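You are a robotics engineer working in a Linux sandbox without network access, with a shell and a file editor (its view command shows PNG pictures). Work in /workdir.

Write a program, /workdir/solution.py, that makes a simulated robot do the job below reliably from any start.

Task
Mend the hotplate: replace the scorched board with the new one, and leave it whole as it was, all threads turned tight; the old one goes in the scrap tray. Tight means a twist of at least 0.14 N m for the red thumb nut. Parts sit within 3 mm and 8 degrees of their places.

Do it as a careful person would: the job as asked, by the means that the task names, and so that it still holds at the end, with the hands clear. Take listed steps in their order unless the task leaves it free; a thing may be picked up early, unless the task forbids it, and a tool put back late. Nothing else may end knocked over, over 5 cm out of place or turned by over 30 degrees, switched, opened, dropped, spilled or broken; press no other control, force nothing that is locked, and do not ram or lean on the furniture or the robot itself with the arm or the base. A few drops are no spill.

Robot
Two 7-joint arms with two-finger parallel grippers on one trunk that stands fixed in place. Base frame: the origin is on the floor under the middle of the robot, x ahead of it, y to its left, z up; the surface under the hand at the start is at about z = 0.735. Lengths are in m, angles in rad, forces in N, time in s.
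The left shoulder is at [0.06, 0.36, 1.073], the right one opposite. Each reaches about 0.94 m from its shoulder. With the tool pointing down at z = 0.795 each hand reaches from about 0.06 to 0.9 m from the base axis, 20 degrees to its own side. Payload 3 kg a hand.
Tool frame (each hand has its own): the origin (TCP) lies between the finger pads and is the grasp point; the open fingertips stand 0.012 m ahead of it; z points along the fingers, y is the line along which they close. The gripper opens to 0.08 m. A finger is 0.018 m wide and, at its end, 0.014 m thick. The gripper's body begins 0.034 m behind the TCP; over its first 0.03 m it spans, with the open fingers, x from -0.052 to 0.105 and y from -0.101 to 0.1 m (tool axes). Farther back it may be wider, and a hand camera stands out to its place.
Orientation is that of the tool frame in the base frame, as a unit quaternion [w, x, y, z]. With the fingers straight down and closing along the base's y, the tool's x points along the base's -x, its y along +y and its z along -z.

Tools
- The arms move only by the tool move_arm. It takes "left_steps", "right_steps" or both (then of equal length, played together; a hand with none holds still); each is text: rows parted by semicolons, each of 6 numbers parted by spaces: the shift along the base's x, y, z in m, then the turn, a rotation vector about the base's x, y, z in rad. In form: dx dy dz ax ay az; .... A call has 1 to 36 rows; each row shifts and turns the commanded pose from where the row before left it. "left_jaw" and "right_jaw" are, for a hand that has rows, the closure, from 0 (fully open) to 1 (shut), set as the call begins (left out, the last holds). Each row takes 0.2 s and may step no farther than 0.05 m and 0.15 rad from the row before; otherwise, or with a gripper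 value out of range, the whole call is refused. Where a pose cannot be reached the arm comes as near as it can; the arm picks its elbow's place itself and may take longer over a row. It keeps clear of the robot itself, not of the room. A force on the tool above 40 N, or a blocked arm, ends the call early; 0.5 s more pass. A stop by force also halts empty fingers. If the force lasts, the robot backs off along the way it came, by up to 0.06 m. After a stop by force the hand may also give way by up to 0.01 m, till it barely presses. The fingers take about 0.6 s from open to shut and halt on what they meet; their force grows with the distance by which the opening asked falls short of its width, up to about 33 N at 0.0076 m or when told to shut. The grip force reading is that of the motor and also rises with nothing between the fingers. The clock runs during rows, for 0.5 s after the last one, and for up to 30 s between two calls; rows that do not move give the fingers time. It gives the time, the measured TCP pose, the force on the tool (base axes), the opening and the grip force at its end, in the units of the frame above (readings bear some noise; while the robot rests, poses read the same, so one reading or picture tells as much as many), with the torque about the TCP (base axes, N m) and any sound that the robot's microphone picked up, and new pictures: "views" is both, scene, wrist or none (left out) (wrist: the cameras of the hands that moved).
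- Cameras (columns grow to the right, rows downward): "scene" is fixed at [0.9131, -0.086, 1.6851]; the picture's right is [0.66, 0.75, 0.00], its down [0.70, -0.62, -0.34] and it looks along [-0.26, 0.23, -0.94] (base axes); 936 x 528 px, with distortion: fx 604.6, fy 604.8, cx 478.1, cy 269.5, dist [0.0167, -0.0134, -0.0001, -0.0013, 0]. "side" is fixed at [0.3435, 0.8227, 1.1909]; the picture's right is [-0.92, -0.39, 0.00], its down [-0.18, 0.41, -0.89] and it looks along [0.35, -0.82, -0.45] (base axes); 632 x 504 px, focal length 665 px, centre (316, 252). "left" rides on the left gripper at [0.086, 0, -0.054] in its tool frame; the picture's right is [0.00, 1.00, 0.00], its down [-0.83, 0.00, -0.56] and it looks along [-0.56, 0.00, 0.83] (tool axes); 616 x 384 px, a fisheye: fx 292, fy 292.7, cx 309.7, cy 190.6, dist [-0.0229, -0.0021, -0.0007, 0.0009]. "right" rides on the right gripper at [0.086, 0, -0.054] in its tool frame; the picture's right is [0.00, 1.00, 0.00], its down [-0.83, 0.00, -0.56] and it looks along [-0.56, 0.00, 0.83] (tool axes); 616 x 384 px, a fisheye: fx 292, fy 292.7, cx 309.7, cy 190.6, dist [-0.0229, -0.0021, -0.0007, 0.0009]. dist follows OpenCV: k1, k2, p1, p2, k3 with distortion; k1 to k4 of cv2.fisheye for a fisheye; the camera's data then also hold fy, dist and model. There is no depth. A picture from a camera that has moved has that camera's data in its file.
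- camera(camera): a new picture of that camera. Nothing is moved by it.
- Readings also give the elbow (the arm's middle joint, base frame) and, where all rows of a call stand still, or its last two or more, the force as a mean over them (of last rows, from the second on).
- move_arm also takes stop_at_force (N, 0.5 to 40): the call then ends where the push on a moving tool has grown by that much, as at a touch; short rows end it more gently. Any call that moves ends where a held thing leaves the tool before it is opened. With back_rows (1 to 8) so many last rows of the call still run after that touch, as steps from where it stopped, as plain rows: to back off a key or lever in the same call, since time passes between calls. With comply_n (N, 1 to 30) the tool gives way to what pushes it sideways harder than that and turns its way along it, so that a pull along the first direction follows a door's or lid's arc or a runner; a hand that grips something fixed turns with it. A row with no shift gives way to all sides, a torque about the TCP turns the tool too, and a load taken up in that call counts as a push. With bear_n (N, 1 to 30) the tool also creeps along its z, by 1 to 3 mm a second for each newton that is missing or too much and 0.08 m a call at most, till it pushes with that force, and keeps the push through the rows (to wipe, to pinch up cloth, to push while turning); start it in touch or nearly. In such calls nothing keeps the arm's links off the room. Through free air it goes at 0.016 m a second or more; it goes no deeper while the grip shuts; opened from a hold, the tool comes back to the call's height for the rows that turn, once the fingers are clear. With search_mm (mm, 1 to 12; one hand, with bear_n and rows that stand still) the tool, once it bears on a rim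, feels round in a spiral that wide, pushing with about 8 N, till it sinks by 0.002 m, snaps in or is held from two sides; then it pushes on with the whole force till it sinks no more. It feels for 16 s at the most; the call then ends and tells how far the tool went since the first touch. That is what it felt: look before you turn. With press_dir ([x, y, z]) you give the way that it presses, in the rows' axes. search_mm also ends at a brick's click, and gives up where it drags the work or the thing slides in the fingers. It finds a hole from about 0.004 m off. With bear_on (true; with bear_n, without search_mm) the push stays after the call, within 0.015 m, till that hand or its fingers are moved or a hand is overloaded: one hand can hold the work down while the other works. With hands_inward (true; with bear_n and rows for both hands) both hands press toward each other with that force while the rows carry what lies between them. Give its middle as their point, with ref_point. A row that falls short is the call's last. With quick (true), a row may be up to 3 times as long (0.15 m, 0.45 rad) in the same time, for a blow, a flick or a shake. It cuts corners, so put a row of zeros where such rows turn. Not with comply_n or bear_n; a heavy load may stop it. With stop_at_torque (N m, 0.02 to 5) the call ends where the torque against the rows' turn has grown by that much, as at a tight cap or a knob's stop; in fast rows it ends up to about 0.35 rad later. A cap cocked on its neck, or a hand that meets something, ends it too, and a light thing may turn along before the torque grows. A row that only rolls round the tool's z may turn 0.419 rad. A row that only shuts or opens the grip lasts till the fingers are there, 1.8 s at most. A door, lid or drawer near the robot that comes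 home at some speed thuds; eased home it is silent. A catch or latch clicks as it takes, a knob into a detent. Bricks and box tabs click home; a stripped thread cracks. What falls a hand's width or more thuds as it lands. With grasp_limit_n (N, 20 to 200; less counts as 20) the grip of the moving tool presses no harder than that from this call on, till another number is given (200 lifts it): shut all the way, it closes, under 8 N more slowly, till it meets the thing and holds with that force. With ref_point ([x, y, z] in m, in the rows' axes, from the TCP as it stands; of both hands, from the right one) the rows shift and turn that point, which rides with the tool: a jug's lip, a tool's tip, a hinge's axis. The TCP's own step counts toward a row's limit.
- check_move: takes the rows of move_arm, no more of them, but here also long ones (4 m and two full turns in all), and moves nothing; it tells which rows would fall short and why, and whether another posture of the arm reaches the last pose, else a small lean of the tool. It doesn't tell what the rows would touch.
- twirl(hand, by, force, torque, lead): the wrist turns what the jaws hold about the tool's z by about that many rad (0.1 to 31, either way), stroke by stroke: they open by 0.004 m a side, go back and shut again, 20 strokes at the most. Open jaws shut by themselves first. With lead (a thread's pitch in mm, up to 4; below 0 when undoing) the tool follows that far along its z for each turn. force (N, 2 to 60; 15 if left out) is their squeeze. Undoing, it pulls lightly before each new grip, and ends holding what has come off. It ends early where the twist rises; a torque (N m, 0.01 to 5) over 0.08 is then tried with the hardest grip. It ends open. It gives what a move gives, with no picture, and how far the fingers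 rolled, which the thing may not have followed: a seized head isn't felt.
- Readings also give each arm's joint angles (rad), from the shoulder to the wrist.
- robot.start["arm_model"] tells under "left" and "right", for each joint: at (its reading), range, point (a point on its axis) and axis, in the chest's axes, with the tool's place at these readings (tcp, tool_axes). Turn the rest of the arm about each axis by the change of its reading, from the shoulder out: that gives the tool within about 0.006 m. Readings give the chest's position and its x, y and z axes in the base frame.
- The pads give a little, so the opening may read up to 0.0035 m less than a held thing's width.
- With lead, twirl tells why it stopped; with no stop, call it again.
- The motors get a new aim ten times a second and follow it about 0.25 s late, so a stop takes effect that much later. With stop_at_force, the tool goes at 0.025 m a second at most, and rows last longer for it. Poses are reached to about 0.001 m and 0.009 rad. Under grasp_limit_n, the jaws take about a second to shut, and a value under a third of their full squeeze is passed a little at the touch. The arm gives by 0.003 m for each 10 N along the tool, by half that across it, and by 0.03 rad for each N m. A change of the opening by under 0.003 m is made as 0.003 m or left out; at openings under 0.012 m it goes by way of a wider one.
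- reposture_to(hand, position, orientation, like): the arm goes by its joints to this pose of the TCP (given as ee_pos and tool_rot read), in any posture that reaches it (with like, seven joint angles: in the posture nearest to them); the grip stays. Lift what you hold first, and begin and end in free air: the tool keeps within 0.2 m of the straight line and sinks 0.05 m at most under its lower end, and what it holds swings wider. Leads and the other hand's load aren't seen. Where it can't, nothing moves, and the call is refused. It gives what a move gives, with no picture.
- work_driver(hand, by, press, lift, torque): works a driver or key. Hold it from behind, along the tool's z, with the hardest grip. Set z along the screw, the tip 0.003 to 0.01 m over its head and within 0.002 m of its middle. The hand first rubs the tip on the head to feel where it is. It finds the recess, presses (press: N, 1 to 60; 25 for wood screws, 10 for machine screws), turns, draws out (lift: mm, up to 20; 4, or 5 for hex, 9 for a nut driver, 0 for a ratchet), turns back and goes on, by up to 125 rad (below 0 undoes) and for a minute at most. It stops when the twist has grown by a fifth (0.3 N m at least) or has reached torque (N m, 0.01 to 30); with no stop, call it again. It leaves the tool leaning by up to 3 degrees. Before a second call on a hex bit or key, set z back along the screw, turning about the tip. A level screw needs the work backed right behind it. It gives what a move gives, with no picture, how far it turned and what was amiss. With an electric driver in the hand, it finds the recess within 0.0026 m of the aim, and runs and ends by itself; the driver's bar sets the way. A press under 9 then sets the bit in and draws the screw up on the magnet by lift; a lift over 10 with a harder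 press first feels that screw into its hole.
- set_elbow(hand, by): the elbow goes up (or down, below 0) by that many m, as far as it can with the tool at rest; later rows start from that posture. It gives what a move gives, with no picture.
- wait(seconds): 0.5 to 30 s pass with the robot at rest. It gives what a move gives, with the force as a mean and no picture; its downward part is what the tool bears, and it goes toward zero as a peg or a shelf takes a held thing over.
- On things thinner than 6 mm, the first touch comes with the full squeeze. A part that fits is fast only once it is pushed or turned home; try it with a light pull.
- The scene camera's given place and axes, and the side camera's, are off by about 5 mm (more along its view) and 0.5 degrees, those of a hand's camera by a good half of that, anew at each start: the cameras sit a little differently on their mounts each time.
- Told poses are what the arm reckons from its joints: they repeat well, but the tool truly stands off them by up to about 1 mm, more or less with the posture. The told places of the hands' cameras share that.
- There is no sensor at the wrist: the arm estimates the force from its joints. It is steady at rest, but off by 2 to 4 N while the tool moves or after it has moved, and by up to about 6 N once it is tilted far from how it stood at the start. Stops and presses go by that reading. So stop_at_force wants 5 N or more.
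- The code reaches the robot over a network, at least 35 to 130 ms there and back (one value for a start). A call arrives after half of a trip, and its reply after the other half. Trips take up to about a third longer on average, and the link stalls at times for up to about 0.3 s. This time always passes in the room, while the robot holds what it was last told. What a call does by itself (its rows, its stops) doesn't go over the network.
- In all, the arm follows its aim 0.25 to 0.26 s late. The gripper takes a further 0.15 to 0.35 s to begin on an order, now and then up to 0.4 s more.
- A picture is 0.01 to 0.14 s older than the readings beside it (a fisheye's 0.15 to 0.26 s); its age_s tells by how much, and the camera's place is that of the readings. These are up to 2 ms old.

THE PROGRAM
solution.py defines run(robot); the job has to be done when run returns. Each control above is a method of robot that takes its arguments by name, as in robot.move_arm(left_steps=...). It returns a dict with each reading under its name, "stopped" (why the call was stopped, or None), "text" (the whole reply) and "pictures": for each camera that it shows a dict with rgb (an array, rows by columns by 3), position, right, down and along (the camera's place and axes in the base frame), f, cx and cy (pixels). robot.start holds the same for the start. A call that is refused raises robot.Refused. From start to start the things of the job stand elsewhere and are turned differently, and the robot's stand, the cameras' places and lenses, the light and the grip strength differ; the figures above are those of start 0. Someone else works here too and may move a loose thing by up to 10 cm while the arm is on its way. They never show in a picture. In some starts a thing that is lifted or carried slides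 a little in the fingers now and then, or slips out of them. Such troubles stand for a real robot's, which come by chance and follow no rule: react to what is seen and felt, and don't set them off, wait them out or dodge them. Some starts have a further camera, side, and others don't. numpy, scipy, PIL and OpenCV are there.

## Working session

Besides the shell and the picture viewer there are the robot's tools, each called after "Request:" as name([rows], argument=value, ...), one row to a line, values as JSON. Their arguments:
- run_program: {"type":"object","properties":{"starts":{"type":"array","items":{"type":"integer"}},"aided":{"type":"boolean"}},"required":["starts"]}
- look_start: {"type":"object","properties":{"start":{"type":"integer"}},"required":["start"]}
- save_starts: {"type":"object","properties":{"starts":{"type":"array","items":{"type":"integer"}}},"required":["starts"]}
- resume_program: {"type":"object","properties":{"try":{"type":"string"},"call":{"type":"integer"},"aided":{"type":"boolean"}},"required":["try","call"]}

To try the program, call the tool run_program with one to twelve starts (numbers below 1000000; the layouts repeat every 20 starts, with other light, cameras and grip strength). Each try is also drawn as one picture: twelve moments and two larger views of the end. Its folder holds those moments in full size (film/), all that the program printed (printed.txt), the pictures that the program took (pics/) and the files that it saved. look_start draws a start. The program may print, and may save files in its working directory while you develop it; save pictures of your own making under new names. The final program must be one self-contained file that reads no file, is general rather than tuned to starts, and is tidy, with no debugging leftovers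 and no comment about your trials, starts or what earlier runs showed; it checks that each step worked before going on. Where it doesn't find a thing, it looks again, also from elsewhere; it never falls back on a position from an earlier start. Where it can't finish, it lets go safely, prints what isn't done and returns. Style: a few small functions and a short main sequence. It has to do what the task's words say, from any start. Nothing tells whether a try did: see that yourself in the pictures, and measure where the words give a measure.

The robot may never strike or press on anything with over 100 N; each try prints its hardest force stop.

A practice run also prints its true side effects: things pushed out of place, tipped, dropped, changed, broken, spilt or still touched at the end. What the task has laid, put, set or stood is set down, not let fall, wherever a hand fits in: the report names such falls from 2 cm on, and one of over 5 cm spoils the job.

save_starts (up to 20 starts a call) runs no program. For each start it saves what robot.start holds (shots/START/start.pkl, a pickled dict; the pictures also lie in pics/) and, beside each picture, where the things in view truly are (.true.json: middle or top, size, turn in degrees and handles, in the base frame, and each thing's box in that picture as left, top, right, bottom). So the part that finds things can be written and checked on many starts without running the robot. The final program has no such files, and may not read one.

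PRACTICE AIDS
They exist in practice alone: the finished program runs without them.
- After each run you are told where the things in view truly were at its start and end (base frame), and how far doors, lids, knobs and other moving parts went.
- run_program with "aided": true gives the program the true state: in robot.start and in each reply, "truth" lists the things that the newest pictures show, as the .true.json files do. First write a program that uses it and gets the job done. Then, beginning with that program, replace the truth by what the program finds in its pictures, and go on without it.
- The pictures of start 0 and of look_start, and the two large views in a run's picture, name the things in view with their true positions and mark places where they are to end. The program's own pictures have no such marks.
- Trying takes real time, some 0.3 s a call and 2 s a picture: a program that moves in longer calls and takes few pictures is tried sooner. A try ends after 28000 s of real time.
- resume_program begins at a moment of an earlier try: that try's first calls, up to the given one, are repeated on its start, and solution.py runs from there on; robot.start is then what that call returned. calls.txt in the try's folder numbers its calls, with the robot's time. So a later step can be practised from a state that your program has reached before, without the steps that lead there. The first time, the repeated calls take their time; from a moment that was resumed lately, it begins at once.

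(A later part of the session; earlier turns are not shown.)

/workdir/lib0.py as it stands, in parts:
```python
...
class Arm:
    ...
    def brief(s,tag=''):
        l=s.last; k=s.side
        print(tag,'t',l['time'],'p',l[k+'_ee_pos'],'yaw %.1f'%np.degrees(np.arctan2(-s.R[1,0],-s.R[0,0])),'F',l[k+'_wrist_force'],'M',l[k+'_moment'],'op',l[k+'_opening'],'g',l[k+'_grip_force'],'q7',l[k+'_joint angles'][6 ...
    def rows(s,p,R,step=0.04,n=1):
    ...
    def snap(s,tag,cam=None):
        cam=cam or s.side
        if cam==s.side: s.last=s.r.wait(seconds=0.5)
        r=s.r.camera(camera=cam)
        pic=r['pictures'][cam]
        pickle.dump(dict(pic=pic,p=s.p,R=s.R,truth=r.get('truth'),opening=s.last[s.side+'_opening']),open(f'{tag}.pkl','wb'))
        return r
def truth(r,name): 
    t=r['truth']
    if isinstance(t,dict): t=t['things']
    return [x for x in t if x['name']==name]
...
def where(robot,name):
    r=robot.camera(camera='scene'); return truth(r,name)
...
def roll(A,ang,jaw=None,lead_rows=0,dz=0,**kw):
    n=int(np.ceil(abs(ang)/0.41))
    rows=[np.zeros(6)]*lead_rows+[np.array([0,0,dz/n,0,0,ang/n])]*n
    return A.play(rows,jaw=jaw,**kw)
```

Request:
resume_program(try="005_start1", call=113, aided=true)

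```text
start 1: the program ran to its end; ended at 448 s after 86 calls; force stops 0; side effects: none; picture: runs/008_start1/film.png
truly, at the start (base frame, m): hotplate middle [0.597, 0.086, 0.766], turned -96.0 degrees; new board middle [0.603, 0.334, 0.745], turned -106.0 degrees; air duct middle [0.544, 0.081, 0.756], turned -96.0 degrees; heating coil middle [0.599, 0.105, 0.78], turned -96.0 degrees; heat sensor middle [0.6, 0.116, 0.796], turned -96.0 degrees; red thumb nut middle [0.592, 0.034, 0.784], turned -96.0 degrees; red thumb nut middle [0.675, 0.15, 0.784], turned -96.0 degrees; red thumb nut middle [0.533, 0.164, 0.784], turned -96.0 degrees; scorched board middle [0.546, 0.061, 0.753], turned -96.0 degrees; scrap top [0.597, -0.194, 0.739], turned -107.0 degrees; scrap tray middle [0.597, -0.194, 0.746], turned -107.0 degrees; soldering gun plug middle [0.768, -0.075, 0.773], turned -99.0 degrees; power strip switch middle [0.799, -0.08, 0.765], turned to 12.0 degrees (shut -12.0, open 12.0); timer knob middle [0.565, -0.426, 0.747], turned -90.0 degrees; white gear middle [0.645, -0.425, 0.745], turned -90.0 degrees; soldering gun cord middle [0.829, -0.071, 0.758]
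truly, at the end (base frame, m): hotplate middle [0.598, 0.087, 0.766], turned -94.0 degrees; new board middle [0.603, 0.334, 0.745], turned -106.0 degrees; air duct middle [0.546, 0.081, 0.756], turned -94.0 degrees; heating coil middle [0.599, 0.106, 0.78], turned -95.0 degrees; heat sensor middle [0.6, 0.117, 0.796], turned -95.0 degrees; red thumb nut middle [0.52, 0.42, 0.741], turned 82.0 degrees; red thumb nut middle [0.52, 0.34, 0.741], turned 75.0 degrees; red thumb nut middle [0.532, 0.163, 0.784], turned 178.0 degrees; scorched board middle [0.548, 0.061, 0.753], turned -94.0 degrees; scrap top [0.597, -0.194, 0.739], turned -107.0 degrees; scrap tray middle [0.597, -0.194, 0.746], turned -107.0 degrees; soldering gun plug middle [0.768, -0.075, 0.773], turned -99.0 degrees; power strip switch middle [0.799, -0.08, 0.765], turned to 12.0 degrees (shut -12.0, open 12.0); soldering gun cord middle [0.829, -0.071, 0.758]; timer knob middle [0.565, -0.426, 0.747], turned -90.0 degrees; red clip lead middle [0.917, 0.128, 0.75]
truly, parts that move: power strip switch turns from -12 (shut) to 12 (open) degrees: 12 at the start, 12 to 12 on the way, 12 at the end
```

```bash
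cd /workdir; grep -v "0.741\]" runs/008*/log.txt | sed 's/stopped in row/stop/; s/(left hand): the force on the tool changed by as much as was ask[^|]*/F /' | cut -c1-260
```

```text
sensor t 279.4 p [0.5997, 0.1165, 0.8029] yaw -5.8 F [0.5, -0.6, 0.4] M [0.08, 0.09, 0.05] op 0.023 g 45.2 q7 0.353 | None | []
touch 0.0025 t 283.4 p [0.6002, 0.1177, 0.8088] yaw -5.8 F [-0.7, 0.0, 1.7] M [-0.07, 0.02, 0.01] op 0.023 g 44.8 q7 0.351 | stop 10 F | []
push t 286.1 p [0.6001, 0.1176, 0.8037] yaw -5.8 F [-6.2, -0.7, 11.7] M [-0.03, 0.01, 0.03] op 0.023 g 45.2 q7 0.349 | None | []
    heat sensor [0.6, 0.117, 0.797] -96.0 0 [0.79, 0.804]
touch 0.0012 t 292.6 p [0.5998, 0.1171, 0.804] yaw -6.0 F [-0.3, 0.1, 0.6] M [-0.03, 0.06, 0.07] op 0.023 g 44.9 q7 0.353 | stop 15 F | []
push t 295.4 p [0.5998, 0.1174, 0.8028] yaw -6.0 F [-0.1, 1.1, -1.0] M [-0.03, 0.05, 0.04] op 0.023 g 45.1 q7 0.349 | stop 11 F | ['heard: snap']
    heat sensor [0.599, 0.117, 0.796] -96.0 0 [0.789, 0.803]
touch 0 t 302.2 p [0.5997, 0.1165, 0.803] yaw -5.8 F [0.1, -1.0, -7.1] M [0.12, 0.19, 0.04] op 0.023 g 45.2 q7 0.351 | stop 15 F | []
push t 304.8 p [0.5997, 0.1166, 0.8029] yaw -5.8 F [0.1, 0.2, -7.1] M [0.05, 0.15, 0.02] op 0.023 g 45.1 q7 0.346 | stop 10 F | []
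    heat sensor [0.6, 0.116, 0.796] -94.0 0 [0.79, 0.803]
    heat sensor [0.6, 0.116, 0.796] -94.0 0 [0.789, 0.802]
    hotplate [0.598, 0.086, 0.766] -94.0 0 [0.735, 0.797]
nut t 313.1 p [0.5205, 0.2594, 0.749] yaw -5.7 F [-0.4, -0.2, 0.8] M [0.13, -0.06, -0.03] op 0.0209 g 44.9 q7 0.131 | None | []
touch 0.003 t 319.8 p [0.5333, 0.1679, 0.8011] yaw 84.8 F [0.2, -0.2, 1.4] M [0.06, 0.07, 0.01] op 0.0209 g 45.1 q7 1.703 | stop 4 F | []
    red thumb nut [0.533, 0.167, 0.793] 171.0 0 [0.787, 0.799]
touch 0.002 t 323.7 p [0.5331, 0.1664, 0.8012] yaw 84.8 F [0.2, 0.7, 0.2] M [0.01, 0.12, 0.06] op 0.0209 g 45.2 q7 1.705 | stop 4 F | []
    red thumb nut [0.533, 0.165, 0.793] 171.0 0 [0.787, 0.799]
touch 0.001 t 328.2 p [0.5335, 0.1648, 0.8012] yaw 84.8 F [0.8, 0.4, 0.3] M [0.06, 0.13, 0.06] op 0.0209 g 45.3 q7 1.709 | stop 6 F | []
    red thumb nut [0.534, 0.164, 0.793] 171.0 0 [0.787, 0.799]
touch 0 t 332.8 p [0.5327, 0.1636, 0.8002] yaw 84.8 F [0.4, -0.2, 1.0] M [0.02, 0.14, 0.03] op 0.0209 g 45.4 q7 1.71 | stop 7 F | []
    red thumb nut [0.533, 0.163, 0.792] 171.0 0 [0.786, 0.798]
fwd t 337.0 p [0.5323, 0.1632, 0.8] yaw 140.7 F [-2.6, -1.9, 3.5] M [-0.09, 0.1, -0.04] op 0.0209 g 45.0 q7 -2.869 | None | []
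      [([0.533, 0.163, 0.792], -133.0, 0)]
fwd t 345.5 p [0.5324, 0.1653, 0.7981] yaw 98.8 F [-3.1, 3.7, 4.4] M [0.0, 0.02, 0.05] op 0.0209 g 45.2 q7 -3.533 | None | []
      [([0.533, 0.163, 0.788], -79.0, 0)]
fwd t 354.5 p [0.5321, 0.1632, 0.7967] yaw 94.9 F [-2.4, -1.0, 2.0] M [-0.1, 0.06, -0.01] op 0.0209 g 45.1 q7 -3.585 | None | []
      [([0.532, 0.163, 0.787], -22.0, 0)]
fwd t 363.6 p [0.5321, 0.1637, 0.7956] yaw 94.1 F [-4.3, 1.1, 1.3] M [0.16, 0.0, 0.0] op 0.0209 g 45.3 q7 -3.595 | None | []
      [([0.532, 0.163, 0.787], 34.0, 0)]
fwd t 374.5 p [0.5317, 0.1644, 0.7944] yaw 93.9 F [-3.3, 1.0, 3.8] M [0.07, 0.2, 0.03] op 0.0207 g 45.5 q7 -3.597 | None | []
      [([0.532, 0.163, 0.786], 89.0, 0)]
fwd t 383.3 p [0.5318, 0.1639, 0.793] yaw 93.5 F [-3.3, 0.3, 2.9] M [0.21, 0.18, 0.18] op 0.0206 g 45.1 q7 -3.602 | None | []
      [([0.532, 0.163, 0.785], 144.0, 0)]
fwd t 392.2 p [0.5317, 0.1641, 0.7916] yaw 93.9 F [-3.7, 2.4, 2.8] M [0.11, 0.08, 0.06] op 0.0206 g 45.2 q7 -3.594 | None | []
      [([0.532, 0.163, 0.785], -160.0, 0)]
fwd t 401.4 p [0.5317, 0.1647, 0.7904] yaw 93.3 F [-3.5, 1.5, 1.9] M [-0.03, 0.15, -0.1] op 0.0206 g 44.8 q7 -3.606 | None | []
      [([0.532, 0.163, 0.784], -104.0, 0)]
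fwd t 408.6 p [0.5323, 0.1635, 0.79] yaw -28.5 F [0.5, -1.1, -0.1] M [-0.08, -0.09, 0.15] op 0.0206 g 45.1 q7 0.021 | stop 9 (left hand): the torque grew by the amount asked; the commanded pose is n | []
      [([0.532, 0.164, 0.784], -164.0, 0)]
twirl t 423.2 p [0.5319, 0.1631, 0.7897] yaw 60.1 F [0.3, -0.6, 0.1] M [0.13, 0.0, 0.04] op 0.0338 g 0.1 q7 1.307 | the twist at the wrist rose to the torque asked for | ['fingers rolled: 0.035', 'strokes: 2']
the twist at the wrist rose to the torque asked for
    hotplate [0.598, 0.087, 0.766] -94.0 0 [0.735, 0.797]
      [([0.532, 0.163, 0.784], -165.0, 0)]
twirl t 435.9 p [0.5319, 0.1633, 0.7898] yaw 46.3 F [0.4, -0.1, 0.6] M [0.08, -0.02, -0.03] op 0.0328 g 0.0 q7 1.108 | the twist at the wrist rose to the torque asked for | ['fingers rolled: 0.017', 'strokes: 2']
the twist at the wrist rose to the torque asked for
    hotplate [0.598, 0.087, 0.766] -94.0 0 [0.735, 0.797]
      [([0.532, 0.163, 0.784], -178.0, 0)]
twirl t 447.6 p [0.5323, 0.1639, 0.7904] yaw -125.3 F [-0.6, -0.2, 0.2] M [0.01, 0.08, 0.01] op 0.0332 g 0.2 q7 -1.433 | None | ['fingers rolled: 3.002', 'strokes: 2']
None
    hotplate [0.598, 0.087, 0.766] -94.0 0 [0.735, 0.797]
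      [([0.532, 0.163, 0.784], 178.0, 0)]
```

```bash
cd /workdir
cat > motion.py <<'E'
import time

import cv2
import numpy as np
from scipy.spatial.transform import Rotation

SHOULDER = {"left": np.array([0.06, 0.36]), "right": np.array([0.06, -0.36])}


def rot(vector):
    return Rotation.from_rotvec(vector).as_matrix()


def about_z(yaw):
    return rot([0.0, 0.0, yaw])


def wrap(angle, period=2 * np.pi):
    return (angle + period / 2) % period - period / 2


def tool_axes(yaw, pitch=0.0):
    return about_z(yaw) @ rot([0.0, pitch, 0.0]) @ np.diag([-1.0, 1.0, -1.0])


class Hand:
    def __init__(self, robot, side):
        self.robot, self.side, self.reply = robot, side, robot.start
        self.aim, self.pitch = self.position, 0.0
        self.yaw = np.arctan2(-self.axes[0, 1], self.axes[1, 1])

    def read(self, name):
        return self.reply[f"{self.side}_{name}"]

    @property
    def position(self):
        return np.array(self.read("ee_pos"))

    @property
    def axes(self):
        return Rotation.from_quat(np.roll(self.read("tool_rot"), -1)).as_matrix()

    def play(self, rows, width=None, **options):
        rows = np.array(rows, float)
        options[f"{self.side}_steps"] = ";".join(" ".join(f"{v:.6f}" for v in row) for row in rows)
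        if width is not None:
            options[f"{self.side}_jaw"] = float(np.clip(1 - width / 0.08, 0, 1))
        self.reply = self.robot.move_arm(**options)
        self.aim = self.aim + rows[:, :3].sum(0)
        miss = self.position - self.aim
        self.aim = self.aim + np.where(np.abs(miss) > 0.0015, 1.0, 0.25) * miss

    def go(self, position, yaw=None, pitch=0.0, step=0.04, width=None, **options):
        yaw = self.yaw if yaw is None else yaw
        shift, turn = np.asarray(position) - self.aim, yaw - self.yaw
        if pitch == self.pitch == 0:
            count = int(np.ceil(max(np.linalg.norm(shift) / step, abs(turn) / 0.4, 1)))
            turns = [[0, 0, turn / count]] * count
        else:
            count = int(np.ceil(max(np.linalg.norm(shift) / step, np.hypot(turn, pitch - self.pitch) / 0.14, 1)))
            path = [tool_axes(*pair) for pair in np.linspace((self.yaw, self.pitch), (yaw, pitch), count + 1)]
            turns = [Rotation.from_matrix(b @ a.T).as_rotvec() for a, b in zip(path, path[1:])]
        self.play([[*shift / count, *each] for each in turns], width, **options)
        self.yaw, self.pitch = yaw, pitch
E
cat > solution.py <<'E'
import sys,time,pickle; sys.path.insert(0,'/workdir')
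from motion import *
from lib0 import truth
NAMES=('hotplate','new board','scrap tray','heat sensor')
def run(robot):
    log=open('log.txt','w'); sys.stdout=log; t0=time.time()
    Lh,Rh=Hand(robot,'left'),Hand(robot,'right'); known={}
    def brief(tag,A=Lh):
        l=A.reply; print(tag,l['time'],'p',A.position,'err',np.round((A.position-A.aim)*1e3,1),'F',A.read('wrist_force'),'op',A.read('opening'),str(l['stopped'])[:60],l.get('heard',''))
    def snap(tag,A=Lh,cam=None):
        time.sleep(0.25); cam=cam or A.side; r=robot.camera(camera=cam)
        pickle.dump(dict(pic=r['pictures'][cam],p=A.position,R=A.axes,aim=A.aim,truth=r['truth'],opening=A.read('opening')),open(f'{tag}.pkl','wb'))
        for n in NAMES:
            for t in truth(r,n):
                if n==held[0]: print('   held',tag,n,np.round(A.axes.T@(np.array(t['centre'])-A.position)*1e3),round(t['yaw']-np.degrees(A.yaw))%360,t['tilt'],A.read('opening'))
                elif n in known and np.linalg.norm(np.subtract(t['centre'],known[n]['centre']))>0.004: print('   MOVED',tag,n,known[n]['centre'],known[n]['yaw'],'->',t['centre'],t['yaw'],t['tilt'])
                known[n]=t
    held=[None]
    for n in NAMES:
        for t in truth(robot.start,n): known[n]=t
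    Rh.go([0.40,-0.45,1.0]); brief('parked',Rh)
    H=np.array(known['hotplate']['centre'][:2]); yaw=np.radians(known['hotplate']['yaw']+90)
    C=np.array([min(H[0],0.74),H[1]+0.28])
    for i,(off,z,y,pitch) in enumerate([((0.02,-0.03),0.96,0,0),((0,0),0.87,1.5,0),((0.03,0.06),0.85,0.4,0),((0,0),0.88,-0.5,0.35),((0,-0.01),0.87,-1.6,0)]):
        Lh.go([*(C+off),z],y,pitch); brief(f'cal{i}'); snap(f'cal{i}')
    snap('scene',cam='scene')
    s=np.array(known['heat sensor']['centre'][:2])
    Lh.go([*s,0.88],-1.57); snap('s0'); s=np.array(known['heat sensor']['centre'][:2]); Lh.go([*s,0.83],width=0.045); snap('s1'); s=np.array(known['heat sensor']['centre'][:2]); Lh.go([*s,0.803]); Lh.play([np.zeros(6)],0); held[0]='heat sensor'; snap('s2')
    for i in range(7):
        Lh.play([[0,0,0.001,0,0,0],np.zeros(6),np.zeros(6)]); print('  pull',Lh.position[2],Lh.read('wrist_force')[2],Lh.reply.get('heard',''))
        if 'heard' in Lh.reply: break
    Lh.go([*s,0.83]); brief('lifted'); snap('s3')
    if Lh.read('wrist_force')[2]>-4:
        spot=[H[0]-0.07,H[1]+0.18]
        Lh.go([*spot,0.83]); snap('s4'); Lh.go([*spot,0.765]); snap('s5'); Lh.go([*spot,0.742],stop_at_force=5); brief('set'); Lh.play([np.zeros(6)]*2,0.045); held[0]=None; known.pop('heat sensor'); Lh.go([*spot,0.79]); snap('s6')
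    else:
        Lh.go([*s,0.803],step=0.005); Lh.play([np.zeros(6)]*2,0.045); held[0]=None
    for k in range(2):
        def site():
            b=known['new board']; by=np.radians(b['yaw']); c=np.array(b['centre'][:2])+about_z(by)[:2,:2]@[-0.02,-0.004]
            az=np.arctan2(*(c-SHOULDER['left'])[::-1]); return c,az-0.8+wrap(by+np.pi-az+0.8)
        Lh.go([*Lh.aim[:2],0.85]); c,y=site(); Lh.go([*c,0.85],y); snap(f'b{k}0'); c,y=site(); Lh.go([*c,0.80],y,width=0.045); snap(f'b{k}1'); c,y=site(); Lh.go([*c,0.80],y)
        Lh.go([*c,0.758]); Lh.play([np.zeros(6)],0); held[0]='new board'; brief('board'); snap(f'b{k}2')
        Lh.go([*c,0.83]); snap(f'b{k}3'); Lh.go([c[0]-0.03,c[1]+0.06,0.83],y+0.5*np.sign(-0.8-y)); snap(f'b{k}4'); Lh.go([*c,0.79],y); snap(f'b{k}5')
        Lh.go([*c,0.77]); Lh.go([*c,0.75],stop_at_force=5); brief('set'); Lh.play([np.zeros(6)]*2,0.045); held[0]=None; Lh.go([*c,0.80]); snap(f'b{k}6')
    print('real',time.time()-t0); log.flush()
E
```

```text
(no output)
```

Request:
run_program(starts=[2,3,4,5,6,13,15,16], aided=true)

```text
start 2: the program crashed; ended at 5 s after 4 calls; force stops 0; side effects: none; picture: runs/009_start2/film.png
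truly, at the start (base frame, m): hotplate middle [0.675, 0.167, 0.766], turned -87.0 degrees; new board middle [0.65, 0.422, 0.745], turned -1.0 degrees; air duct middle [0.623, 0.155, 0.756], turned -87.0 degrees; heating coil middle [0.674, 0.186, 0.78], turned -87.0 degrees; heat sensor middle [0.673, 0.197, 0.796], turned -87.0 degrees; red thumb nut middle [0.677, 0.115, 0.784], turned -87.0 degrees; red thumb nut middle [0.742, 0.242, 0.784], turned -87.0 degrees; red thumb nut middle [0.6, 0.235, 0.784], turned -87.0 degrees; scorched board middle [0.628, 0.135, 0.753], turned -87.0 degrees; scrap top [0.684, -0.074, 0.739], turned -108.0 degrees; scrap tray middle [0.684, -0.074, 0.746], turned -108.0 degrees; soldering gun plug middle [0.818, -0.024, 0.773], turned -99.0 degrees; timer knob middle [0.615, -0.376, 0.747], turned -90.0 degrees; power strip switch middle [0.85, -0.03, 0.765], turned to 12.0 degrees (shut -12.0, open 12.0)
truly, at the end (base frame, m): hotplate middle [0.675, 0.167, 0.766], turned -87.0 degrees; new board middle [0.65, 0.422, 0.745], turned -1.0 degrees; air duct middle [0.623, 0.155, 0.756], turned -87.0 degrees; heating coil middle [0.674, 0.186, 0.78], turned -87.0 degrees; heat sensor middle [0.673, 0.197, 0.796], turned -87.0 degrees; red thumb nut middle [0.677, 0.115, 0.784], turned -87.0 degrees; red thumb nut middle [0.742, 0.242, 0.784], turned -87.0 degrees; red thumb nut middle [0.6, 0.235, 0.784], turned -87.0 degrees; scorched board middle [0.628, 0.135, 0.753], turned -87.0 degrees; scrap top [0.684, -0.074, 0.739], turned -108.0 degrees; contact block middle [0.582, -0.445, 0.753], turned -90.0 degrees; switch cam middle [0.59, -0.508, 0.742], turned -90.0 degrees; timer knob middle [0.615, -0.376, 0.747], turned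 -90.0 degrees; key scrap board middle [0.925, 0.555, 0.746], turned -80.0 degrees; black box capacitor middle [0.585, 0.67, 0.751], turned -90.0 degrees; small transformer middle [0.715, 0.695, 0.751], turned -90.0 degrees
truly, parts that move: power strip switch turns from -12 (shut) to 12 (open) degrees: 12 at the start, 12 to 12 on the way, 12 at the end
Traceback (most recent call last):
  File "solution.py", line 25, in run
    Lh.go([*(C+off),z],y,pitch); brief(f'cal{i}'); snap(f'cal{i}')
    ~~~~~^^^^^^^^^^^^^^^^^^^^^^
  File "/workdir/motion.py", line 63, in go
    self.play([[*shift / count, *each] for each in turns], width, **options)
    ~~~~~~~~~^^^^^^^^^^^^^^^^^^^^^^^^^^^^^^^^^^^^^^^^^^^^^^^^^^^^^^^^^^^^^^^
  File "/workdir/motion.py", line 48, in play
    self.reply = self.robot.move_arm(**options)
                 ~~~~~~~~~~~~~~~~~~~^^^^^^^^^^^
Refused: row 1 steps farther than a row can; nothing moved

start 3: the program crashed; ended at 4 s after 4 calls; force stops 0; side effects: none; picture: runs/009_start3/film.png
truly, at the start (base frame, m): hotplate middle [0.655, 0.046, 0.766], turned -82.0 degrees; new board middle [0.634, 0.245, 0.745], turned -163.0 degrees; air duct middle [0.605, 0.028, 0.756], turned -82.0 degrees; heating coil middle [0.652, 0.064, 0.78], turned -82.0 degrees; heat sensor middle [0.65, 0.075, 0.796], turned -82.0 degrees; red thumb nut middle [0.662, -0.006, 0.784], turned -82.0 degrees; red thumb nut middle [0.715, 0.126, 0.784], turned -82.0 degrees; red thumb nut middle [0.574, 0.105, 0.784], turned -82.0 degrees; scorched board middle [0.612, 0.009, 0.753], turned -82.0 degrees; scrap top [0.618, -0.226, 0.739], turned -105.0 degrees; scrap tray middle [0.618, -0.226, 0.746], turned -105.0 degrees; black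 box capacitor middle [0.585, 0.57, 0.751], turned -90.0 degrees; fuse carrier middle [0.65, 0.6, 0.747], turned -90.0 degrees; small transformer middle [0.715, 0.595, 0.751], turned -90.0 degrees; key scrap board middle [0.925, 0.455, 0.746], turned -80.0 degrees; soldering gun plug middle [0.818, -0.124, 0.773], turned -99.0 degrees
truly, at the end (base frame, m): hotplate middle [0.655, 0.046, 0.766], turned -82.0 degrees; new board middle [0.634, 0.245, 0.745], turned -163.0 degrees; air duct middle [0.605, 0.028, 0.756], turned -82.0 degrees; heating coil middle [0.652, 0.064, 0.78], turned -82.0 degrees; heat sensor middle [0.65, 0.075, 0.796], turned -82.0 degrees; red thumb nut middle [0.662, -0.006, 0.784], turned -82.0 degrees; red thumb nut middle [0.715, 0.126, 0.784], turned -82.0 degrees; red thumb nut middle [0.574, 0.105, 0.784], turned -82.0 degrees; scorched board middle [0.612, 0.009, 0.753], turned -82.0 degrees; scrap top [0.618, -0.226, 0.739], turned -105.0 degrees; contact block middle [0.582, -0.545, 0.753], turned -90.0 degrees; timer knob middle [0.615, -0.476, 0.747], turned -90.0 degrees; black box capacitor middle [0.585, 0.57, 0.751], turned -90.0 degrees; switch cam middle [0.59, -0.608, 0.742], turned -90.0 degrees; key scrap board middle [0.925, 0.455, 0.746], turned -80.0 degrees; small transformer middle [0.715, 0.595, 0.751], turned -90.0 degrees
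Traceback (most recent call last):
  File "solution.py", line 25, in run
    Lh.go([*(C+off),z],y,pitch); brief(f'cal{i}'); snap(f'cal{i}')
    ~~~~~^^^^^^^^^^^^^^^^^^^^^^
  File "/workdir/motion.py", line 63, in go
    self.play([[*shift / count, *each] for each in turns], width, **options)
    ~~~~~~~~~^^^^^^^^^^^^^^^^^^^^^^^^^^^^^^^^^^^^^^^^^^^^^^^^^^^^^^^^^^^^^^^
  File "/workdir/motion.py", line 48, in play
    self.reply = self.robot.move_arm(**options)
                 ~~~~~~~~~~~~~~~~~~~^^^^^^^^^^^
Refused: row 1 steps farther than a row can; nothing moved

start 4: the program crashed; ended at 6 s after 4 calls; force stops 0; side effects: none; picture: runs/009_start4/film.png
truly, at the start (base frame, m): hotplate middle [0.585, 0.212, 0.766], turned -88.0 degrees; new board middle [0.519, 0.451, 0.745], turned 115.0 degrees; air duct middle [0.534, 0.2, 0.756], turned -88.0 degrees; heating coil middle [0.585, 0.23, 0.78], turned -88.0 degrees; heat sensor middle [0.584, 0.242, 0.796], turned -88.0 degrees; red thumb nut middle [0.587, 0.16, 0.784], turned -88.0 degrees; red thumb nut middle [0.654, 0.285, 0.784], turned -88.0 degrees; red thumb nut middle [0.512, 0.281, 0.784], turned -88.0 degrees; scorched board middle [0.538, 0.18, 0.753], turned -88.0 degrees; scrap top [0.535, -0.062, 0.739], turned -58.0 degrees; scrap tray middle [0.535, -0.062, 0.746], turned -58.0 degrees; soldering gun plug middle [0.718, 0.026, 0.773], turned -99.0 degrees; power strip switch middle [0.75, 0.02, 0.765], turned to 12.0 degrees (shut -12.0, open 12.0); black box capacitor middle [0.485, 0.72, 0.751], turned -90.0 degrees; soldering gun cord middle [0.779, 0.029, 0.758]; timer knob middle [0.515, -0.326, 0.747], turned -90.0 degrees
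truly, at the end (base frame, m): hotplate middle [0.585, 0.212, 0.766], turned -88.0 degrees; new board middle [0.519, 0.451, 0.745], turned 115.0 degrees; air duct middle [0.534, 0.2, 0.756], turned -88.0 degrees; heating coil middle [0.585, 0.23, 0.78], turned -88.0 degrees; heat sensor middle [0.584, 0.242, 0.796], turned -88.0 degrees; red thumb nut middle [0.587, 0.16, 0.784], turned -88.0 degrees; red thumb nut middle [0.654, 0.285, 0.784], turned -88.0 degrees; red thumb nut middle [0.512, 0.281, 0.784], turned -88.0 degrees; scorched board middle [0.538, 0.18, 0.753], turned -88.0 degrees; scrap top [0.535, -0.062, 0.739], turned -58.0 degrees; contact block middle [0.482, -0.395, 0.753], turned -90.0 degrees; switch cam middle [0.49, -0.458, 0.742], turned -90.0 degrees; yellow gear middle [0.558, -0.458, 0.745], turned -90.0 degrees; timer knob middle [0.515, -0.326, 0.747], turned -90.0 degrees; blue gear middle [0.55, -0.388, 0.745], turned -90.0 degrees; key scrap board middle [0.825, 0.605, 0.746], turned -80.0 degrees
truly, parts that move: power strip switch turns from -12 (shut) to 12 (open) degrees: 12 at the start, 12 to 12 on the way, 12 at the end
Traceback (most recent call last):
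  File "solution.py", line 25, in run
    Lh.go([*(C+off),z],y,pitch); brief(f'cal{i}'); snap(f'cal{i}')
    ~~~~~^^^^^^^^^^^^^^^^^^^^^^
  File "/workdir/motion.py", line 63, in go
    self.play([[*shift / count, *each] for each in turns], width, **options)
    ~~~~~~~~~^^^^^^^^^^^^^^^^^^^^^^^^^^^^^^^^^^^^^^^^^^^^^^^^^^^^^^^^^^^^^^^
  File "/workdir/motion.py", line 48, in play
    self.reply = self.robot.move_arm(**options)
                 ~~~~~~~~~~~~~~~~~~~^^^^^^^^^^^
Refused: row 1 steps farther than a row can; nothing moved

start 5: the program crashed; ended at 5 s after 4 calls; force stops 0; side effects: none; picture: runs/009_start5/film.png
truly, at the start (base frame, m): hotplate middle [0.674, 0.166, 0.766], turned -87.0 degrees; new board middle [0.646, 0.372, 0.745], turned -179.0 degrees; air duct middle [0.623, 0.153, 0.756], turned -87.0 degrees; heating coil middle [0.673, 0.185, 0.78], turned -87.0 degrees; heat sensor middle [0.673, 0.196, 0.796], turned -87.0 degrees; red thumb nut middle [0.678, 0.114, 0.784], turned -87.0 degrees; red thumb nut middle [0.741, 0.241, 0.784], turned -87.0 degrees; red thumb nut middle [0.599, 0.233, 0.784], turned -87.0 degrees; scorched board middle [0.628, 0.133, 0.753], turned -87.0 degrees; scrap top [0.619, -0.131, 0.739], turned -93.0 degrees; scrap tray middle [0.619, -0.131, 0.746], turned -93.0 degrees; soldering gun plug middle [0.768, -0.075, 0.773], turned -99.0 degrees; power strip switch middle [0.799, -0.08, 0.765], turned to 12.0 degrees (shut -12.0, open 12.0); soldering gun cord middle [0.829, -0.071, 0.758]; black box capacitor middle [0.535, 0.62, 0.751], turned -90.0 degrees; power strip middle [0.847, -0.087, 0.748], turned -99.0 degrees
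truly, at the end (base frame, m): hotplate middle [0.674, 0.166, 0.766], turned -87.0 degrees; new board middle [0.646, 0.372, 0.745], turned -179.0 degrees; air duct middle [0.623, 0.153, 0.756], turned -87.0 degrees; heating coil middle [0.673, 0.185, 0.78], turned -87.0 degrees; heat sensor middle [0.673, 0.196, 0.796], turned -87.0 degrees; red thumb nut middle [0.678, 0.114, 0.784], turned -87.0 degrees; red thumb nut middle [0.741, 0.241, 0.784], turned -87.0 degrees; red thumb nut middle [0.599, 0.233, 0.784], turned -87.0 degrees; scorched board middle [0.628, 0.133, 0.753], turned -87.0 degrees; scrap top [0.619, -0.131, 0.739], turned -93.0 degrees; contact block middle [0.532, -0.495, 0.753], turned -90.0 degrees; key scrap board middle [0.875, 0.505, 0.746], turned -80.0 degrees; timer knob middle [0.565, -0.426, 0.747], turned -90.0 degrees; yellow scrap board middle [0.898, 0.528, 0.758], turned -58.0 degrees; green carrier bag middle [0.858, 0.587, 0.762]; small transformer middle [0.665, 0.645, 0.751], turned -90.0 degrees
truly, parts that move: power strip switch turns from -12 (shut) to 12 (open) degrees: 12 at the start, 12 to 12 on the way, 12 at the end
Traceback (most recent call last):
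  File "solution.py", line 25, in run
    Lh.go([*(C+off),z],y,pitch); brief(f'cal{i}'); snap(f'cal{i}')
    ~~~~~^^^^^^^^^^^^^^^^^^^^^^
  File "/workdir/motion.py", line 63, in go
    self.play([[*shift / count, *each] for each in turns], width, **options)
    ~~~~~~~~~^^^^^^^^^^^^^^^^^^^^^^^^^^^^^^^^^^^^^^^^^^^^^^^^^^^^^^^^^^^^^^^
  File "/workdir/motion.py", line 48, in play
    self.reply = self.robot.move_arm(**options)
                 ~~~~~~~~~~~~~~~~~~~^^^^^^^^^^^
Refused: row 1 steps farther than a row can; nothing moved

start 6: the program crashed; ended at 5 s after 4 calls; force stops 0; side effects: none; picture: runs/009_start6/film.png
truly, at the start (base frame, m): hotplate middle [0.636, 0.13, 0.766], turned -89.0 degrees; new board middle [0.59, 0.438, 0.745], turned 42.0 degrees; air duct middle [0.584, 0.119, 0.756], turned -89.0 degrees; heating coil middle [0.636, 0.148, 0.78], turned -89.0 degrees; heat sensor middle [0.635, 0.16, 0.796], turned -89.0 degrees; red thumb nut middle [0.637, 0.078, 0.784], turned -89.0 degrees; red thumb nut middle [0.705, 0.202, 0.784], turned -89.0 degrees; red thumb nut middle [0.563, 0.199, 0.784], turned -89.0 degrees; scorched board middle [0.589, 0.099, 0.753], turned -89.0 degrees; scrap top [0.688, -0.162, 0.739], turned -78.0 degrees; scrap tray middle [0.688, -0.162, 0.746], turned -78.0 degrees; soldering gun plug middle [0.818, -0.024, 0.773], turned -99.0 degrees; power strip switch middle [0.85, -0.03, 0.765], turned to 12.0 degrees (shut -12.0, open 12.0); soldering gun cord middle [0.879, -0.021, 0.758]; power strip middle [0.897, -0.037, 0.748], turned -99.0 degrees; timer knob middle [0.615, -0.376, 0.747], turned -90.0 degrees
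truly, at the end (base frame, m): hotplate middle [0.636, 0.13, 0.766], turned -89.0 degrees; new board middle [0.59, 0.438, 0.745], turned 42.0 degrees; air duct middle [0.584, 0.119, 0.756], turned -89.0 degrees; heating coil middle [0.636, 0.148, 0.78], turned -89.0 degrees; heat sensor middle [0.635, 0.16, 0.796], turned -89.0 degrees; red thumb nut middle [0.637, 0.078, 0.784], turned -89.0 degrees; red thumb nut middle [0.705, 0.202, 0.784], turned -89.0 degrees; red thumb nut middle [0.563, 0.199, 0.784], turned -89.0 degrees; scorched board middle [0.589, 0.099, 0.753], turned -89.0 degrees; scrap top [0.688, -0.162, 0.739], turned -78.0 degrees; contact block middle [0.582, -0.445, 0.753], turned -90.0 degrees; switch cam middle [0.59, -0.508, 0.742], turned -90.0 degrees; timer knob middle [0.615, -0.376, 0.747], turned -90.0 degrees; blue gear middle [0.65, -0.438, 0.745], turned -90.0 degrees; black box capacitor middle [0.585, 0.67, 0.751], turned -90.0 degrees; yellow gear middle [0.658, -0.508, 0.745], turned -90.0 degrees
truly, parts that move: power strip switch turns from -12 (shut) to 12 (open) degrees: 12 at the start, 12 to 12 on the way, 12 at the end
Traceback (most recent call last):
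  File "solution.py", line 25, in run
    Lh.go([*(C+off),z],y,pitch); brief(f'cal{i}'); snap(f'cal{i}')
    ~~~~~^^^^^^^^^^^^^^^^^^^^^^
  File "/workdir/motion.py", line 63, in go
    self.play([[*shift / count, *each] for each in turns], width, **options)
    ~~~~~~~~~^^^^^^^^^^^^^^^^^^^^^^^^^^^^^^^^^^^^^^^^^^^^^^^^^^^^^^^^^^^^^^^
  File "/workdir/motion.py", line 48, in play
    self.reply = self.robot.move_arm(**options)
                 ~~~~~~~~~~~~~~~~~~~^^^^^^^^^^^
Refused: row 1 steps farther than a row can; nothing moved

start 13: the program crashed; ended at 4 s after 4 calls; force stops 0; side effects: none; picture: runs/009_start13/film.png
truly, at the start (base frame, m): hotplate middle [0.702, -0.016, 0.766], turned -95.0 degrees; new board middle [0.766, 0.256, 0.745], turned 59.0 degrees; air duct middle [0.649, -0.021, 0.756], turned -95.0 degrees; heating coil middle [0.703, 0.003, 0.78], turned -95.0 degrees; heat sensor middle [0.704, 0.014, 0.796], turned -95.0 degrees; red thumb nut middle [0.697, -0.068, 0.784], turned -95.0 degrees; red thumb nut middle [0.779, 0.049, 0.784], turned -95.0 degrees; red thumb nut middle [0.637, 0.061, 0.784], turned -95.0 degrees; scorched board middle [0.651, -0.041, 0.753], turned -95.0 degrees; scrap top [0.713, -0.296, 0.739], turned -121.0 degrees; scrap tray middle [0.713, -0.296, 0.746], turned -121.0 degrees; black box capacitor middle [0.635, 0.52, 0.751], turned -90.0 degrees; timer knob middle [0.665, -0.526, 0.747], turned -90.0 degrees; soldering gun plug middle [0.868, -0.174, 0.773], turned -99.0 degrees; white gear middle [0.745, -0.525, 0.745], turned -90.0 degrees; fuse carrier middle [0.7, 0.55, 0.747], turned -90.0 degrees
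truly, at the end (base frame, m): hotplate middle [0.702, -0.016, 0.766], turned -95.0 degrees; new board middle [0.766, 0.256, 0.745], turned 59.0 degrees; air duct middle [0.649, -0.021, 0.756], turned -95.0 degrees; heating coil middle [0.703, 0.003, 0.78], turned -95.0 degrees; heat sensor middle [0.704, 0.014, 0.796], turned -95.0 degrees; red thumb nut middle [0.697, -0.068, 0.784], turned -95.0 degrees; red thumb nut middle [0.779, 0.049, 0.784], turned -95.0 degrees; red thumb nut middle [0.637, 0.061, 0.784], turned -95.0 degrees; scorched board middle [0.651, -0.041, 0.753], turned -95.0 degrees; scrap top [0.713, -0.296, 0.739], turned -121.0 degrees; black box capacitor middle [0.635, 0.52, 0.751], turned -90.0 degrees; contact block middle [0.632, -0.595, 0.753], turned -90.0 degrees; key scrap board middle [0.975, 0.405, 0.746], turned -80.0 degrees; timer knob middle [0.665, -0.526, 0.747], turned -90.0 degrees; small transformer middle [0.765, 0.545, 0.751], turned -90.0 degrees; fuse carrier middle [0.7, 0.55, 0.747], turned -90.0 degrees
Traceback (most recent call last):
  File "solution.py", line 25, in run
    Lh.go([*(C+off),z],y,pitch); brief(f'cal{i}'); snap(f'cal{i}')
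    ~~~~~^^^^^^^^^^^^^^^^^^^^^^
  File "/workdir/motion.py", line 63, in go
    self.play([[*shift / count, *each] for each in turns], width, **options)
    ~~~~~~~~~^^^^^^^^^^^^^^^^^^^^^^^^^^^^^^^^^^^^^^^^^^^^^^^^^^^^^^^^^^^^^^^
  File "/workdir/motion.py", line 48, in play
    self.reply = self.robot.move_arm(**options)
                 ~~~~~~~~~~~~~~~~~~~^^^^^^^^^^^
Refused: row 1 steps farther than a row can; nothing moved

start 15: the program crashed; ended at 5 s after 4 calls; force stops 0; side effects: none; picture: runs/009_start15/film.png
truly, at the start (base frame, m): hotplate middle [0.775, 0.182, 0.766], turned -79.0 degrees; new board middle [0.82, 0.439, 0.745], turned 9.0 degrees; air duct middle [0.726, 0.162, 0.756], turned -79.0 degrees; heating coil middle [0.772, 0.2, 0.78], turned -79.0 degrees; heat sensor middle [0.77, 0.211, 0.796], turned -79.0 degrees; red thumb nut middle [0.785, 0.131, 0.784], turned -79.0 degrees; red thumb nut middle [0.831, 0.265, 0.784], turned -79.0 degrees; red thumb nut middle [0.692, 0.238, 0.784], turned -79.0 degrees; scorched board middle [0.734, 0.143, 0.753], turned -79.0 degrees; scrap top [0.749, -0.125, 0.739], turned -107.0 degrees; scrap tray middle [0.749, -0.125, 0.746], turned -107.0 degrees; timer knob middle [0.715, -0.376, 0.747], turned -90.0 degrees; black box capacitor middle [0.685, 0.67, 0.751], turned -90.0 degrees; soldering gun plug middle [0.918, -0.024, 0.773], turned -99.0 degrees; white gear middle [0.795, -0.375, 0.745], turned -90.0 degrees; contact block middle [0.682, -0.445, 0.753], turned -90.0 degrees
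truly, at the end (base frame, m): hotplate middle [0.775, 0.182, 0.766], turned -79.0 degrees; new board middle [0.82, 0.439, 0.745], turned 9.0 degrees; air duct middle [0.726, 0.162, 0.756], turned -79.0 degrees; heating coil middle [0.772, 0.2, 0.78], turned -79.0 degrees; heat sensor middle [0.77, 0.211, 0.796], turned -79.0 degrees; red thumb nut middle [0.785, 0.131, 0.784], turned -79.0 degrees; red thumb nut middle [0.831, 0.265, 0.784], turned -79.0 degrees; red thumb nut middle [0.692, 0.238, 0.784], turned -79.0 degrees; scorched board middle [0.734, 0.143, 0.753], turned -79.0 degrees; scrap top [0.749, -0.125, 0.739], turned -107.0 degrees; black box capacitor middle [0.685, 0.67, 0.751], turned -90.0 degrees; small transformer middle [0.815, 0.695, 0.751], turned -90.0 degrees; fuse carrier middle [0.75, 0.7, 0.747], turned -90.0 degrees; key scrap board middle [1.025, 0.555, 0.746], turned -80.0 degrees; contact block middle [0.682, -0.445, 0.753], turned -90.0 degrees; green carrier bag middle [1.008, 0.637, 0.762]
Traceback (most recent call last):
  File "solution.py", line 25, in run
    Lh.go([*(C+off),z],y,pitch); brief(f'cal{i}'); snap(f'cal{i}')
    ~~~~~^^^^^^^^^^^^^^^^^^^^^^
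  File "/workdir/motion.py", line 63, in go
    self.play([[*shift / count, *each] for each in turns], width, **options)
    ~~~~~~~~~^^^^^^^^^^^^^^^^^^^^^^^^^^^^^^^^^^^^^^^^^^^^^^^^^^^^^^^^^^^^^^^
  File "/workdir/motion.py", line 48, in play
    self.reply = self.robot.move_arm(**options)
                 ~~~~~~~~~~~~~~~~~~~^^^^^^^^^^^
Refused: row 1 steps farther than a row can; nothing moved

start 16: the program crashed; ended at 5 s after 4 calls; force stops 0; side effects: none; picture: runs/009_start16/film.png
truly, at the start (base frame, m): hotplate middle [0.763, 0.105, 0.766], turned -100.0 degrees; new board middle [0.742, 0.347, 0.745], turned 178.0 degrees; air duct middle [0.71, 0.104, 0.756], turned -100.0 degrees; heating coil middle [0.766, 0.123, 0.78], turned -100.0 degrees; heat sensor middle [0.768, 0.134, 0.796], turned -100.0 degrees; red thumb nut middle [0.754, 0.054, 0.784], turned -100.0 degrees; red thumb nut middle [0.845, 0.163, 0.784], turned -100.0 degrees; red thumb nut middle [0.705, 0.187, 0.784], turned -100.0 degrees; scorched board middle [0.71, 0.083, 0.753], turned -100.0 degrees; scrap top [0.759, -0.161, 0.739], turned -58.0 degrees; scrap tray middle [0.759, -0.161, 0.746], turned -58.0 degrees; black box capacitor middle [0.685, 0.62, 0.751], turned -90.0 degrees
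truly, at the end (base frame, m): hotplate middle [0.763, 0.105, 0.766], turned -100.0 degrees; new board middle [0.742, 0.347, 0.745], turned 178.0 degrees; air duct middle [0.71, 0.104, 0.756], turned -100.0 degrees; heating coil middle [0.766, 0.123, 0.78], turned -100.0 degrees; heat sensor middle [0.768, 0.134, 0.796], turned -100.0 degrees; red thumb nut middle [0.754, 0.054, 0.784], turned -100.0 degrees; red thumb nut middle [0.845, 0.163, 0.784], turned -100.0 degrees; red thumb nut middle [0.705, 0.187, 0.784], turned -100.0 degrees; scorched board middle [0.71, 0.083, 0.753], turned -100.0 degrees; scrap top [0.759, -0.161, 0.739], turned -58.0 degrees; black box capacitor middle [0.685, 0.62, 0.751], turned -90.0 degrees; small transformer middle [0.815, 0.645, 0.751], turned -90.0 degrees; fuse carrier middle [0.75, 0.65, 0.747], turned -90.0 degrees; key scrap board middle [1.025, 0.505, 0.746], turned -80.0 degrees; contact block middle [0.682, -0.495, 0.753], turned -90.0 degrees; yellow scrap board middle [1.048, 0.528, 0.758], turned -58.0 degrees
Traceback (most recent call last):
  File "solution.py", line 25, in run
    Lh.go([*(C+off),z],y,pitch); brief(f'cal{i}'); snap(f'cal{i}')
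    ~~~~~^^^^^^^^^^^^^^^^^^^^^^
  File "/workdir/motion.py", line 63, in go
    self.play([[*shift / count, *each] for each in turns], width, **options)
    ~~~~~~~~~^^^^^^^^^^^^^^^^^^^^^^^^^^^^^^^^^^^^^^^^^^^^^^^^^^^^^^^^^^^^^^^
  File "/workdir/motion.py", line 48, in play
    self.reply = self.robot.move_arm(**options)
                 ~~~~~~~~~~~~~~~~~~~^^^^^^^^^^^
Refused: row 1 steps farther than a row can; nothing moved
```

```bash
cd /workdir
python3 - <<'E'
s=open('motion.py').read()
s=s.replace("""            turns = [[0, 0, turn / count]] * count
""","""            turns = [[0, 0, turn / count]] * count
            if abs(turn) / count > 0.14:
                options["quick"] = True
""")
open('motion.py','w').write(s)
E
rm -rf runs/009*
```

```text
(no output)
```

Request:
run_program(starts=[16], aided=true)

```text
start 16: the program ran to its end; ended at 67 s after 71 calls; force stops 0; side effects: none; picture: runs/010_start16/film.png
truly, at the start (base frame, m): hotplate middle [0.763, 0.105, 0.766], turned -100.0 degrees; new board middle [0.742, 0.347, 0.745], turned 178.0 degrees; air duct middle [0.71, 0.104, 0.756], turned -100.0 degrees; heating coil middle [0.766, 0.123, 0.78], turned -100.0 degrees; heat sensor middle [0.768, 0.134, 0.796], turned -100.0 degrees; red thumb nut middle [0.754, 0.054, 0.784], turned -100.0 degrees; red thumb nut middle [0.845, 0.163, 0.784], turned -100.0 degrees; red thumb nut middle [0.705, 0.187, 0.784], turned -100.0 degrees; scorched board middle [0.71, 0.083, 0.753], turned -100.0 degrees; scrap top [0.759, -0.161, 0.739], turned -58.0 degrees; scrap tray middle [0.759, -0.161, 0.746], turned -58.0 degrees; black box capacitor middle [0.685, 0.62, 0.751], turned -90.0 degrees
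truly, at the end (base frame, m): hotplate middle [0.763, 0.105, 0.766], turned -100.0 degrees; new board middle [0.742, 0.345, 0.745], turned 178.0 degrees; air duct middle [0.71, 0.104, 0.756], turned -100.0 degrees; heating coil middle [0.766, 0.123, 0.78], turned -100.0 degrees; heat sensor middle [0.693, 0.285, 0.741], turned -100.0 degrees; red thumb nut middle [0.754, 0.054, 0.784], turned -100.0 degrees; red thumb nut middle [0.845, 0.163, 0.784], turned -100.0 degrees; red thumb nut middle [0.705, 0.187, 0.784], turned -100.0 degrees; scorched board middle [0.71, 0.083, 0.753], turned -100.0 degrees; scrap top [0.759, -0.161, 0.739], turned -58.0 degrees; black box capacitor middle [0.685, 0.62, 0.751], turned -90.0 degrees; small transformer middle [0.815, 0.645, 0.751], turned -90.0 degrees; fuse carrier middle [0.75, 0.65, 0.747], turned -90.0 degrees; key scrap board middle [1.025, 0.505, 0.746], turned -80.0 degrees; yellow scrap board middle [1.048, 0.528, 0.758], turned -58.0 degrees; green carrier bag middle [1.008, 0.587, 0.762]
truly, parts that move: power strip switch turns from -12 (shut) to 12 (open) degrees: 12 at the start, 12 to 12 on the way, 12 at the end
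```

```bash
cd /workdir; cut -c1-170 runs/010*/log.txt
```

```text
parked 2.6 p [ 0.3993 -0.4507  0.9997] err [-0.5 -0.5 -0.2] F [0.4, -0.1, 0.0] op 0.0802 None 
cal0 4.1 p [0.76   0.3552 0.9599] err [ 0.   0.2 -0.1] F [-1.4, -0.8, 1.0] op 0.0802 None 
cal1 5.8 p [0.7403 0.385  0.8696] err [ 0.2  0.  -0.3] F [-0.2, -1.0, 0.6] op 0.0802 None 
cal2 8.0 p [0.7703 0.4444 0.8502] err [ 0.2 -0.5  0.1] F [-0.5, -0.7, 0.0] op 0.0802 None 
cal3 10.3 p [0.7398 0.3844 0.8803] err [-0.1 -0.5  0.2] F [-0.6, -0.8, 1.0] op 0.0802 None 
cal4 13.8 p [0.7404 0.3753 0.8707] err [0.3 0.2 0.5] F [0.3, 0.0, 0.3] op 0.0802 None 
   held s2 heat sensor [-0.  0.  6.] 350 0 0.0232
  pull 0.8024 -2.7 
  pull 0.8047 1.7 pop
lifted 25.6 p [0.7677 0.1342 0.8293] err [-0.2  0.2 -0.5] F [0.7, -0.6, 0.4] op 0.0232 None 
   held s3 heat sensor [1. 0. 5.] 350 0 0.0232
   held s4 heat sensor [0. 0. 7.] 350 0 0.0232
   held s5 heat sensor [ 1. -1.  6.] 350 0 0.0232
set 30.7 p [0.6931 0.2851 0.7479] err [0.1 0.1 0. ] F [0.8, -1.8, 1.2] op 0.0232 stopped in row 1 (left hand): the force on the tool changed  
board 40.5 p [0.7622 0.3506 0.7575] err [ 0.   0.2 -0.3] F [-1.0, -0.6, 1.5] op 0.0236 None 
   held b02 new board [21. -5. 12.] 180 0 0.0236
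   held b03 new board [21. -5. 13.] 180 0 0.0232
   held b04 new board [20. -5. 12.] 181 0 0.0232
   held b05 new board [20. -5. 14.] 180 0 0.0236
set 47.1 p [0.7623 0.3501 0.7575] err [ 0.1 -0.1  0. ] F [0.1, -0.4, 2.2] op 0.0232 stopped in row 1 (left hand): the force on the tool changed  
   MOVED b06 new board [0.742, 0.346, 0.777] 178.0 -> [0.741, 0.346, 0.745] 178.0 0
board 55.9 p [0.7606 0.3487 0.758 ] err [-0.3 -0.3 -0. ] F [-0.5, -0.4, 1.4] op 0.0232 None 
   held b12 new board [19. -4. 13.] 180 0 0.0232
   held b13 new board [19. -5. 13.] 180 0 0.0232
   held b14 new board [19. -5. 13.] 180 0 0.0232
   held b15 new board [19. -4. 13.] 180 0 0.0232
set 64.6 p [0.7617 0.349  0.758 ] err [ 0.4 -0.2  0. ] F [0.5, -0.1, 1.6] op 0.0232 stopped in row 1 (left hand): the force on the tool changed  
   MOVED b16 new board [0.741, 0.347, 0.777] 178.0 -> [0.742, 0.345, 0.745] 178.0 0
real 72.00188851356506
```

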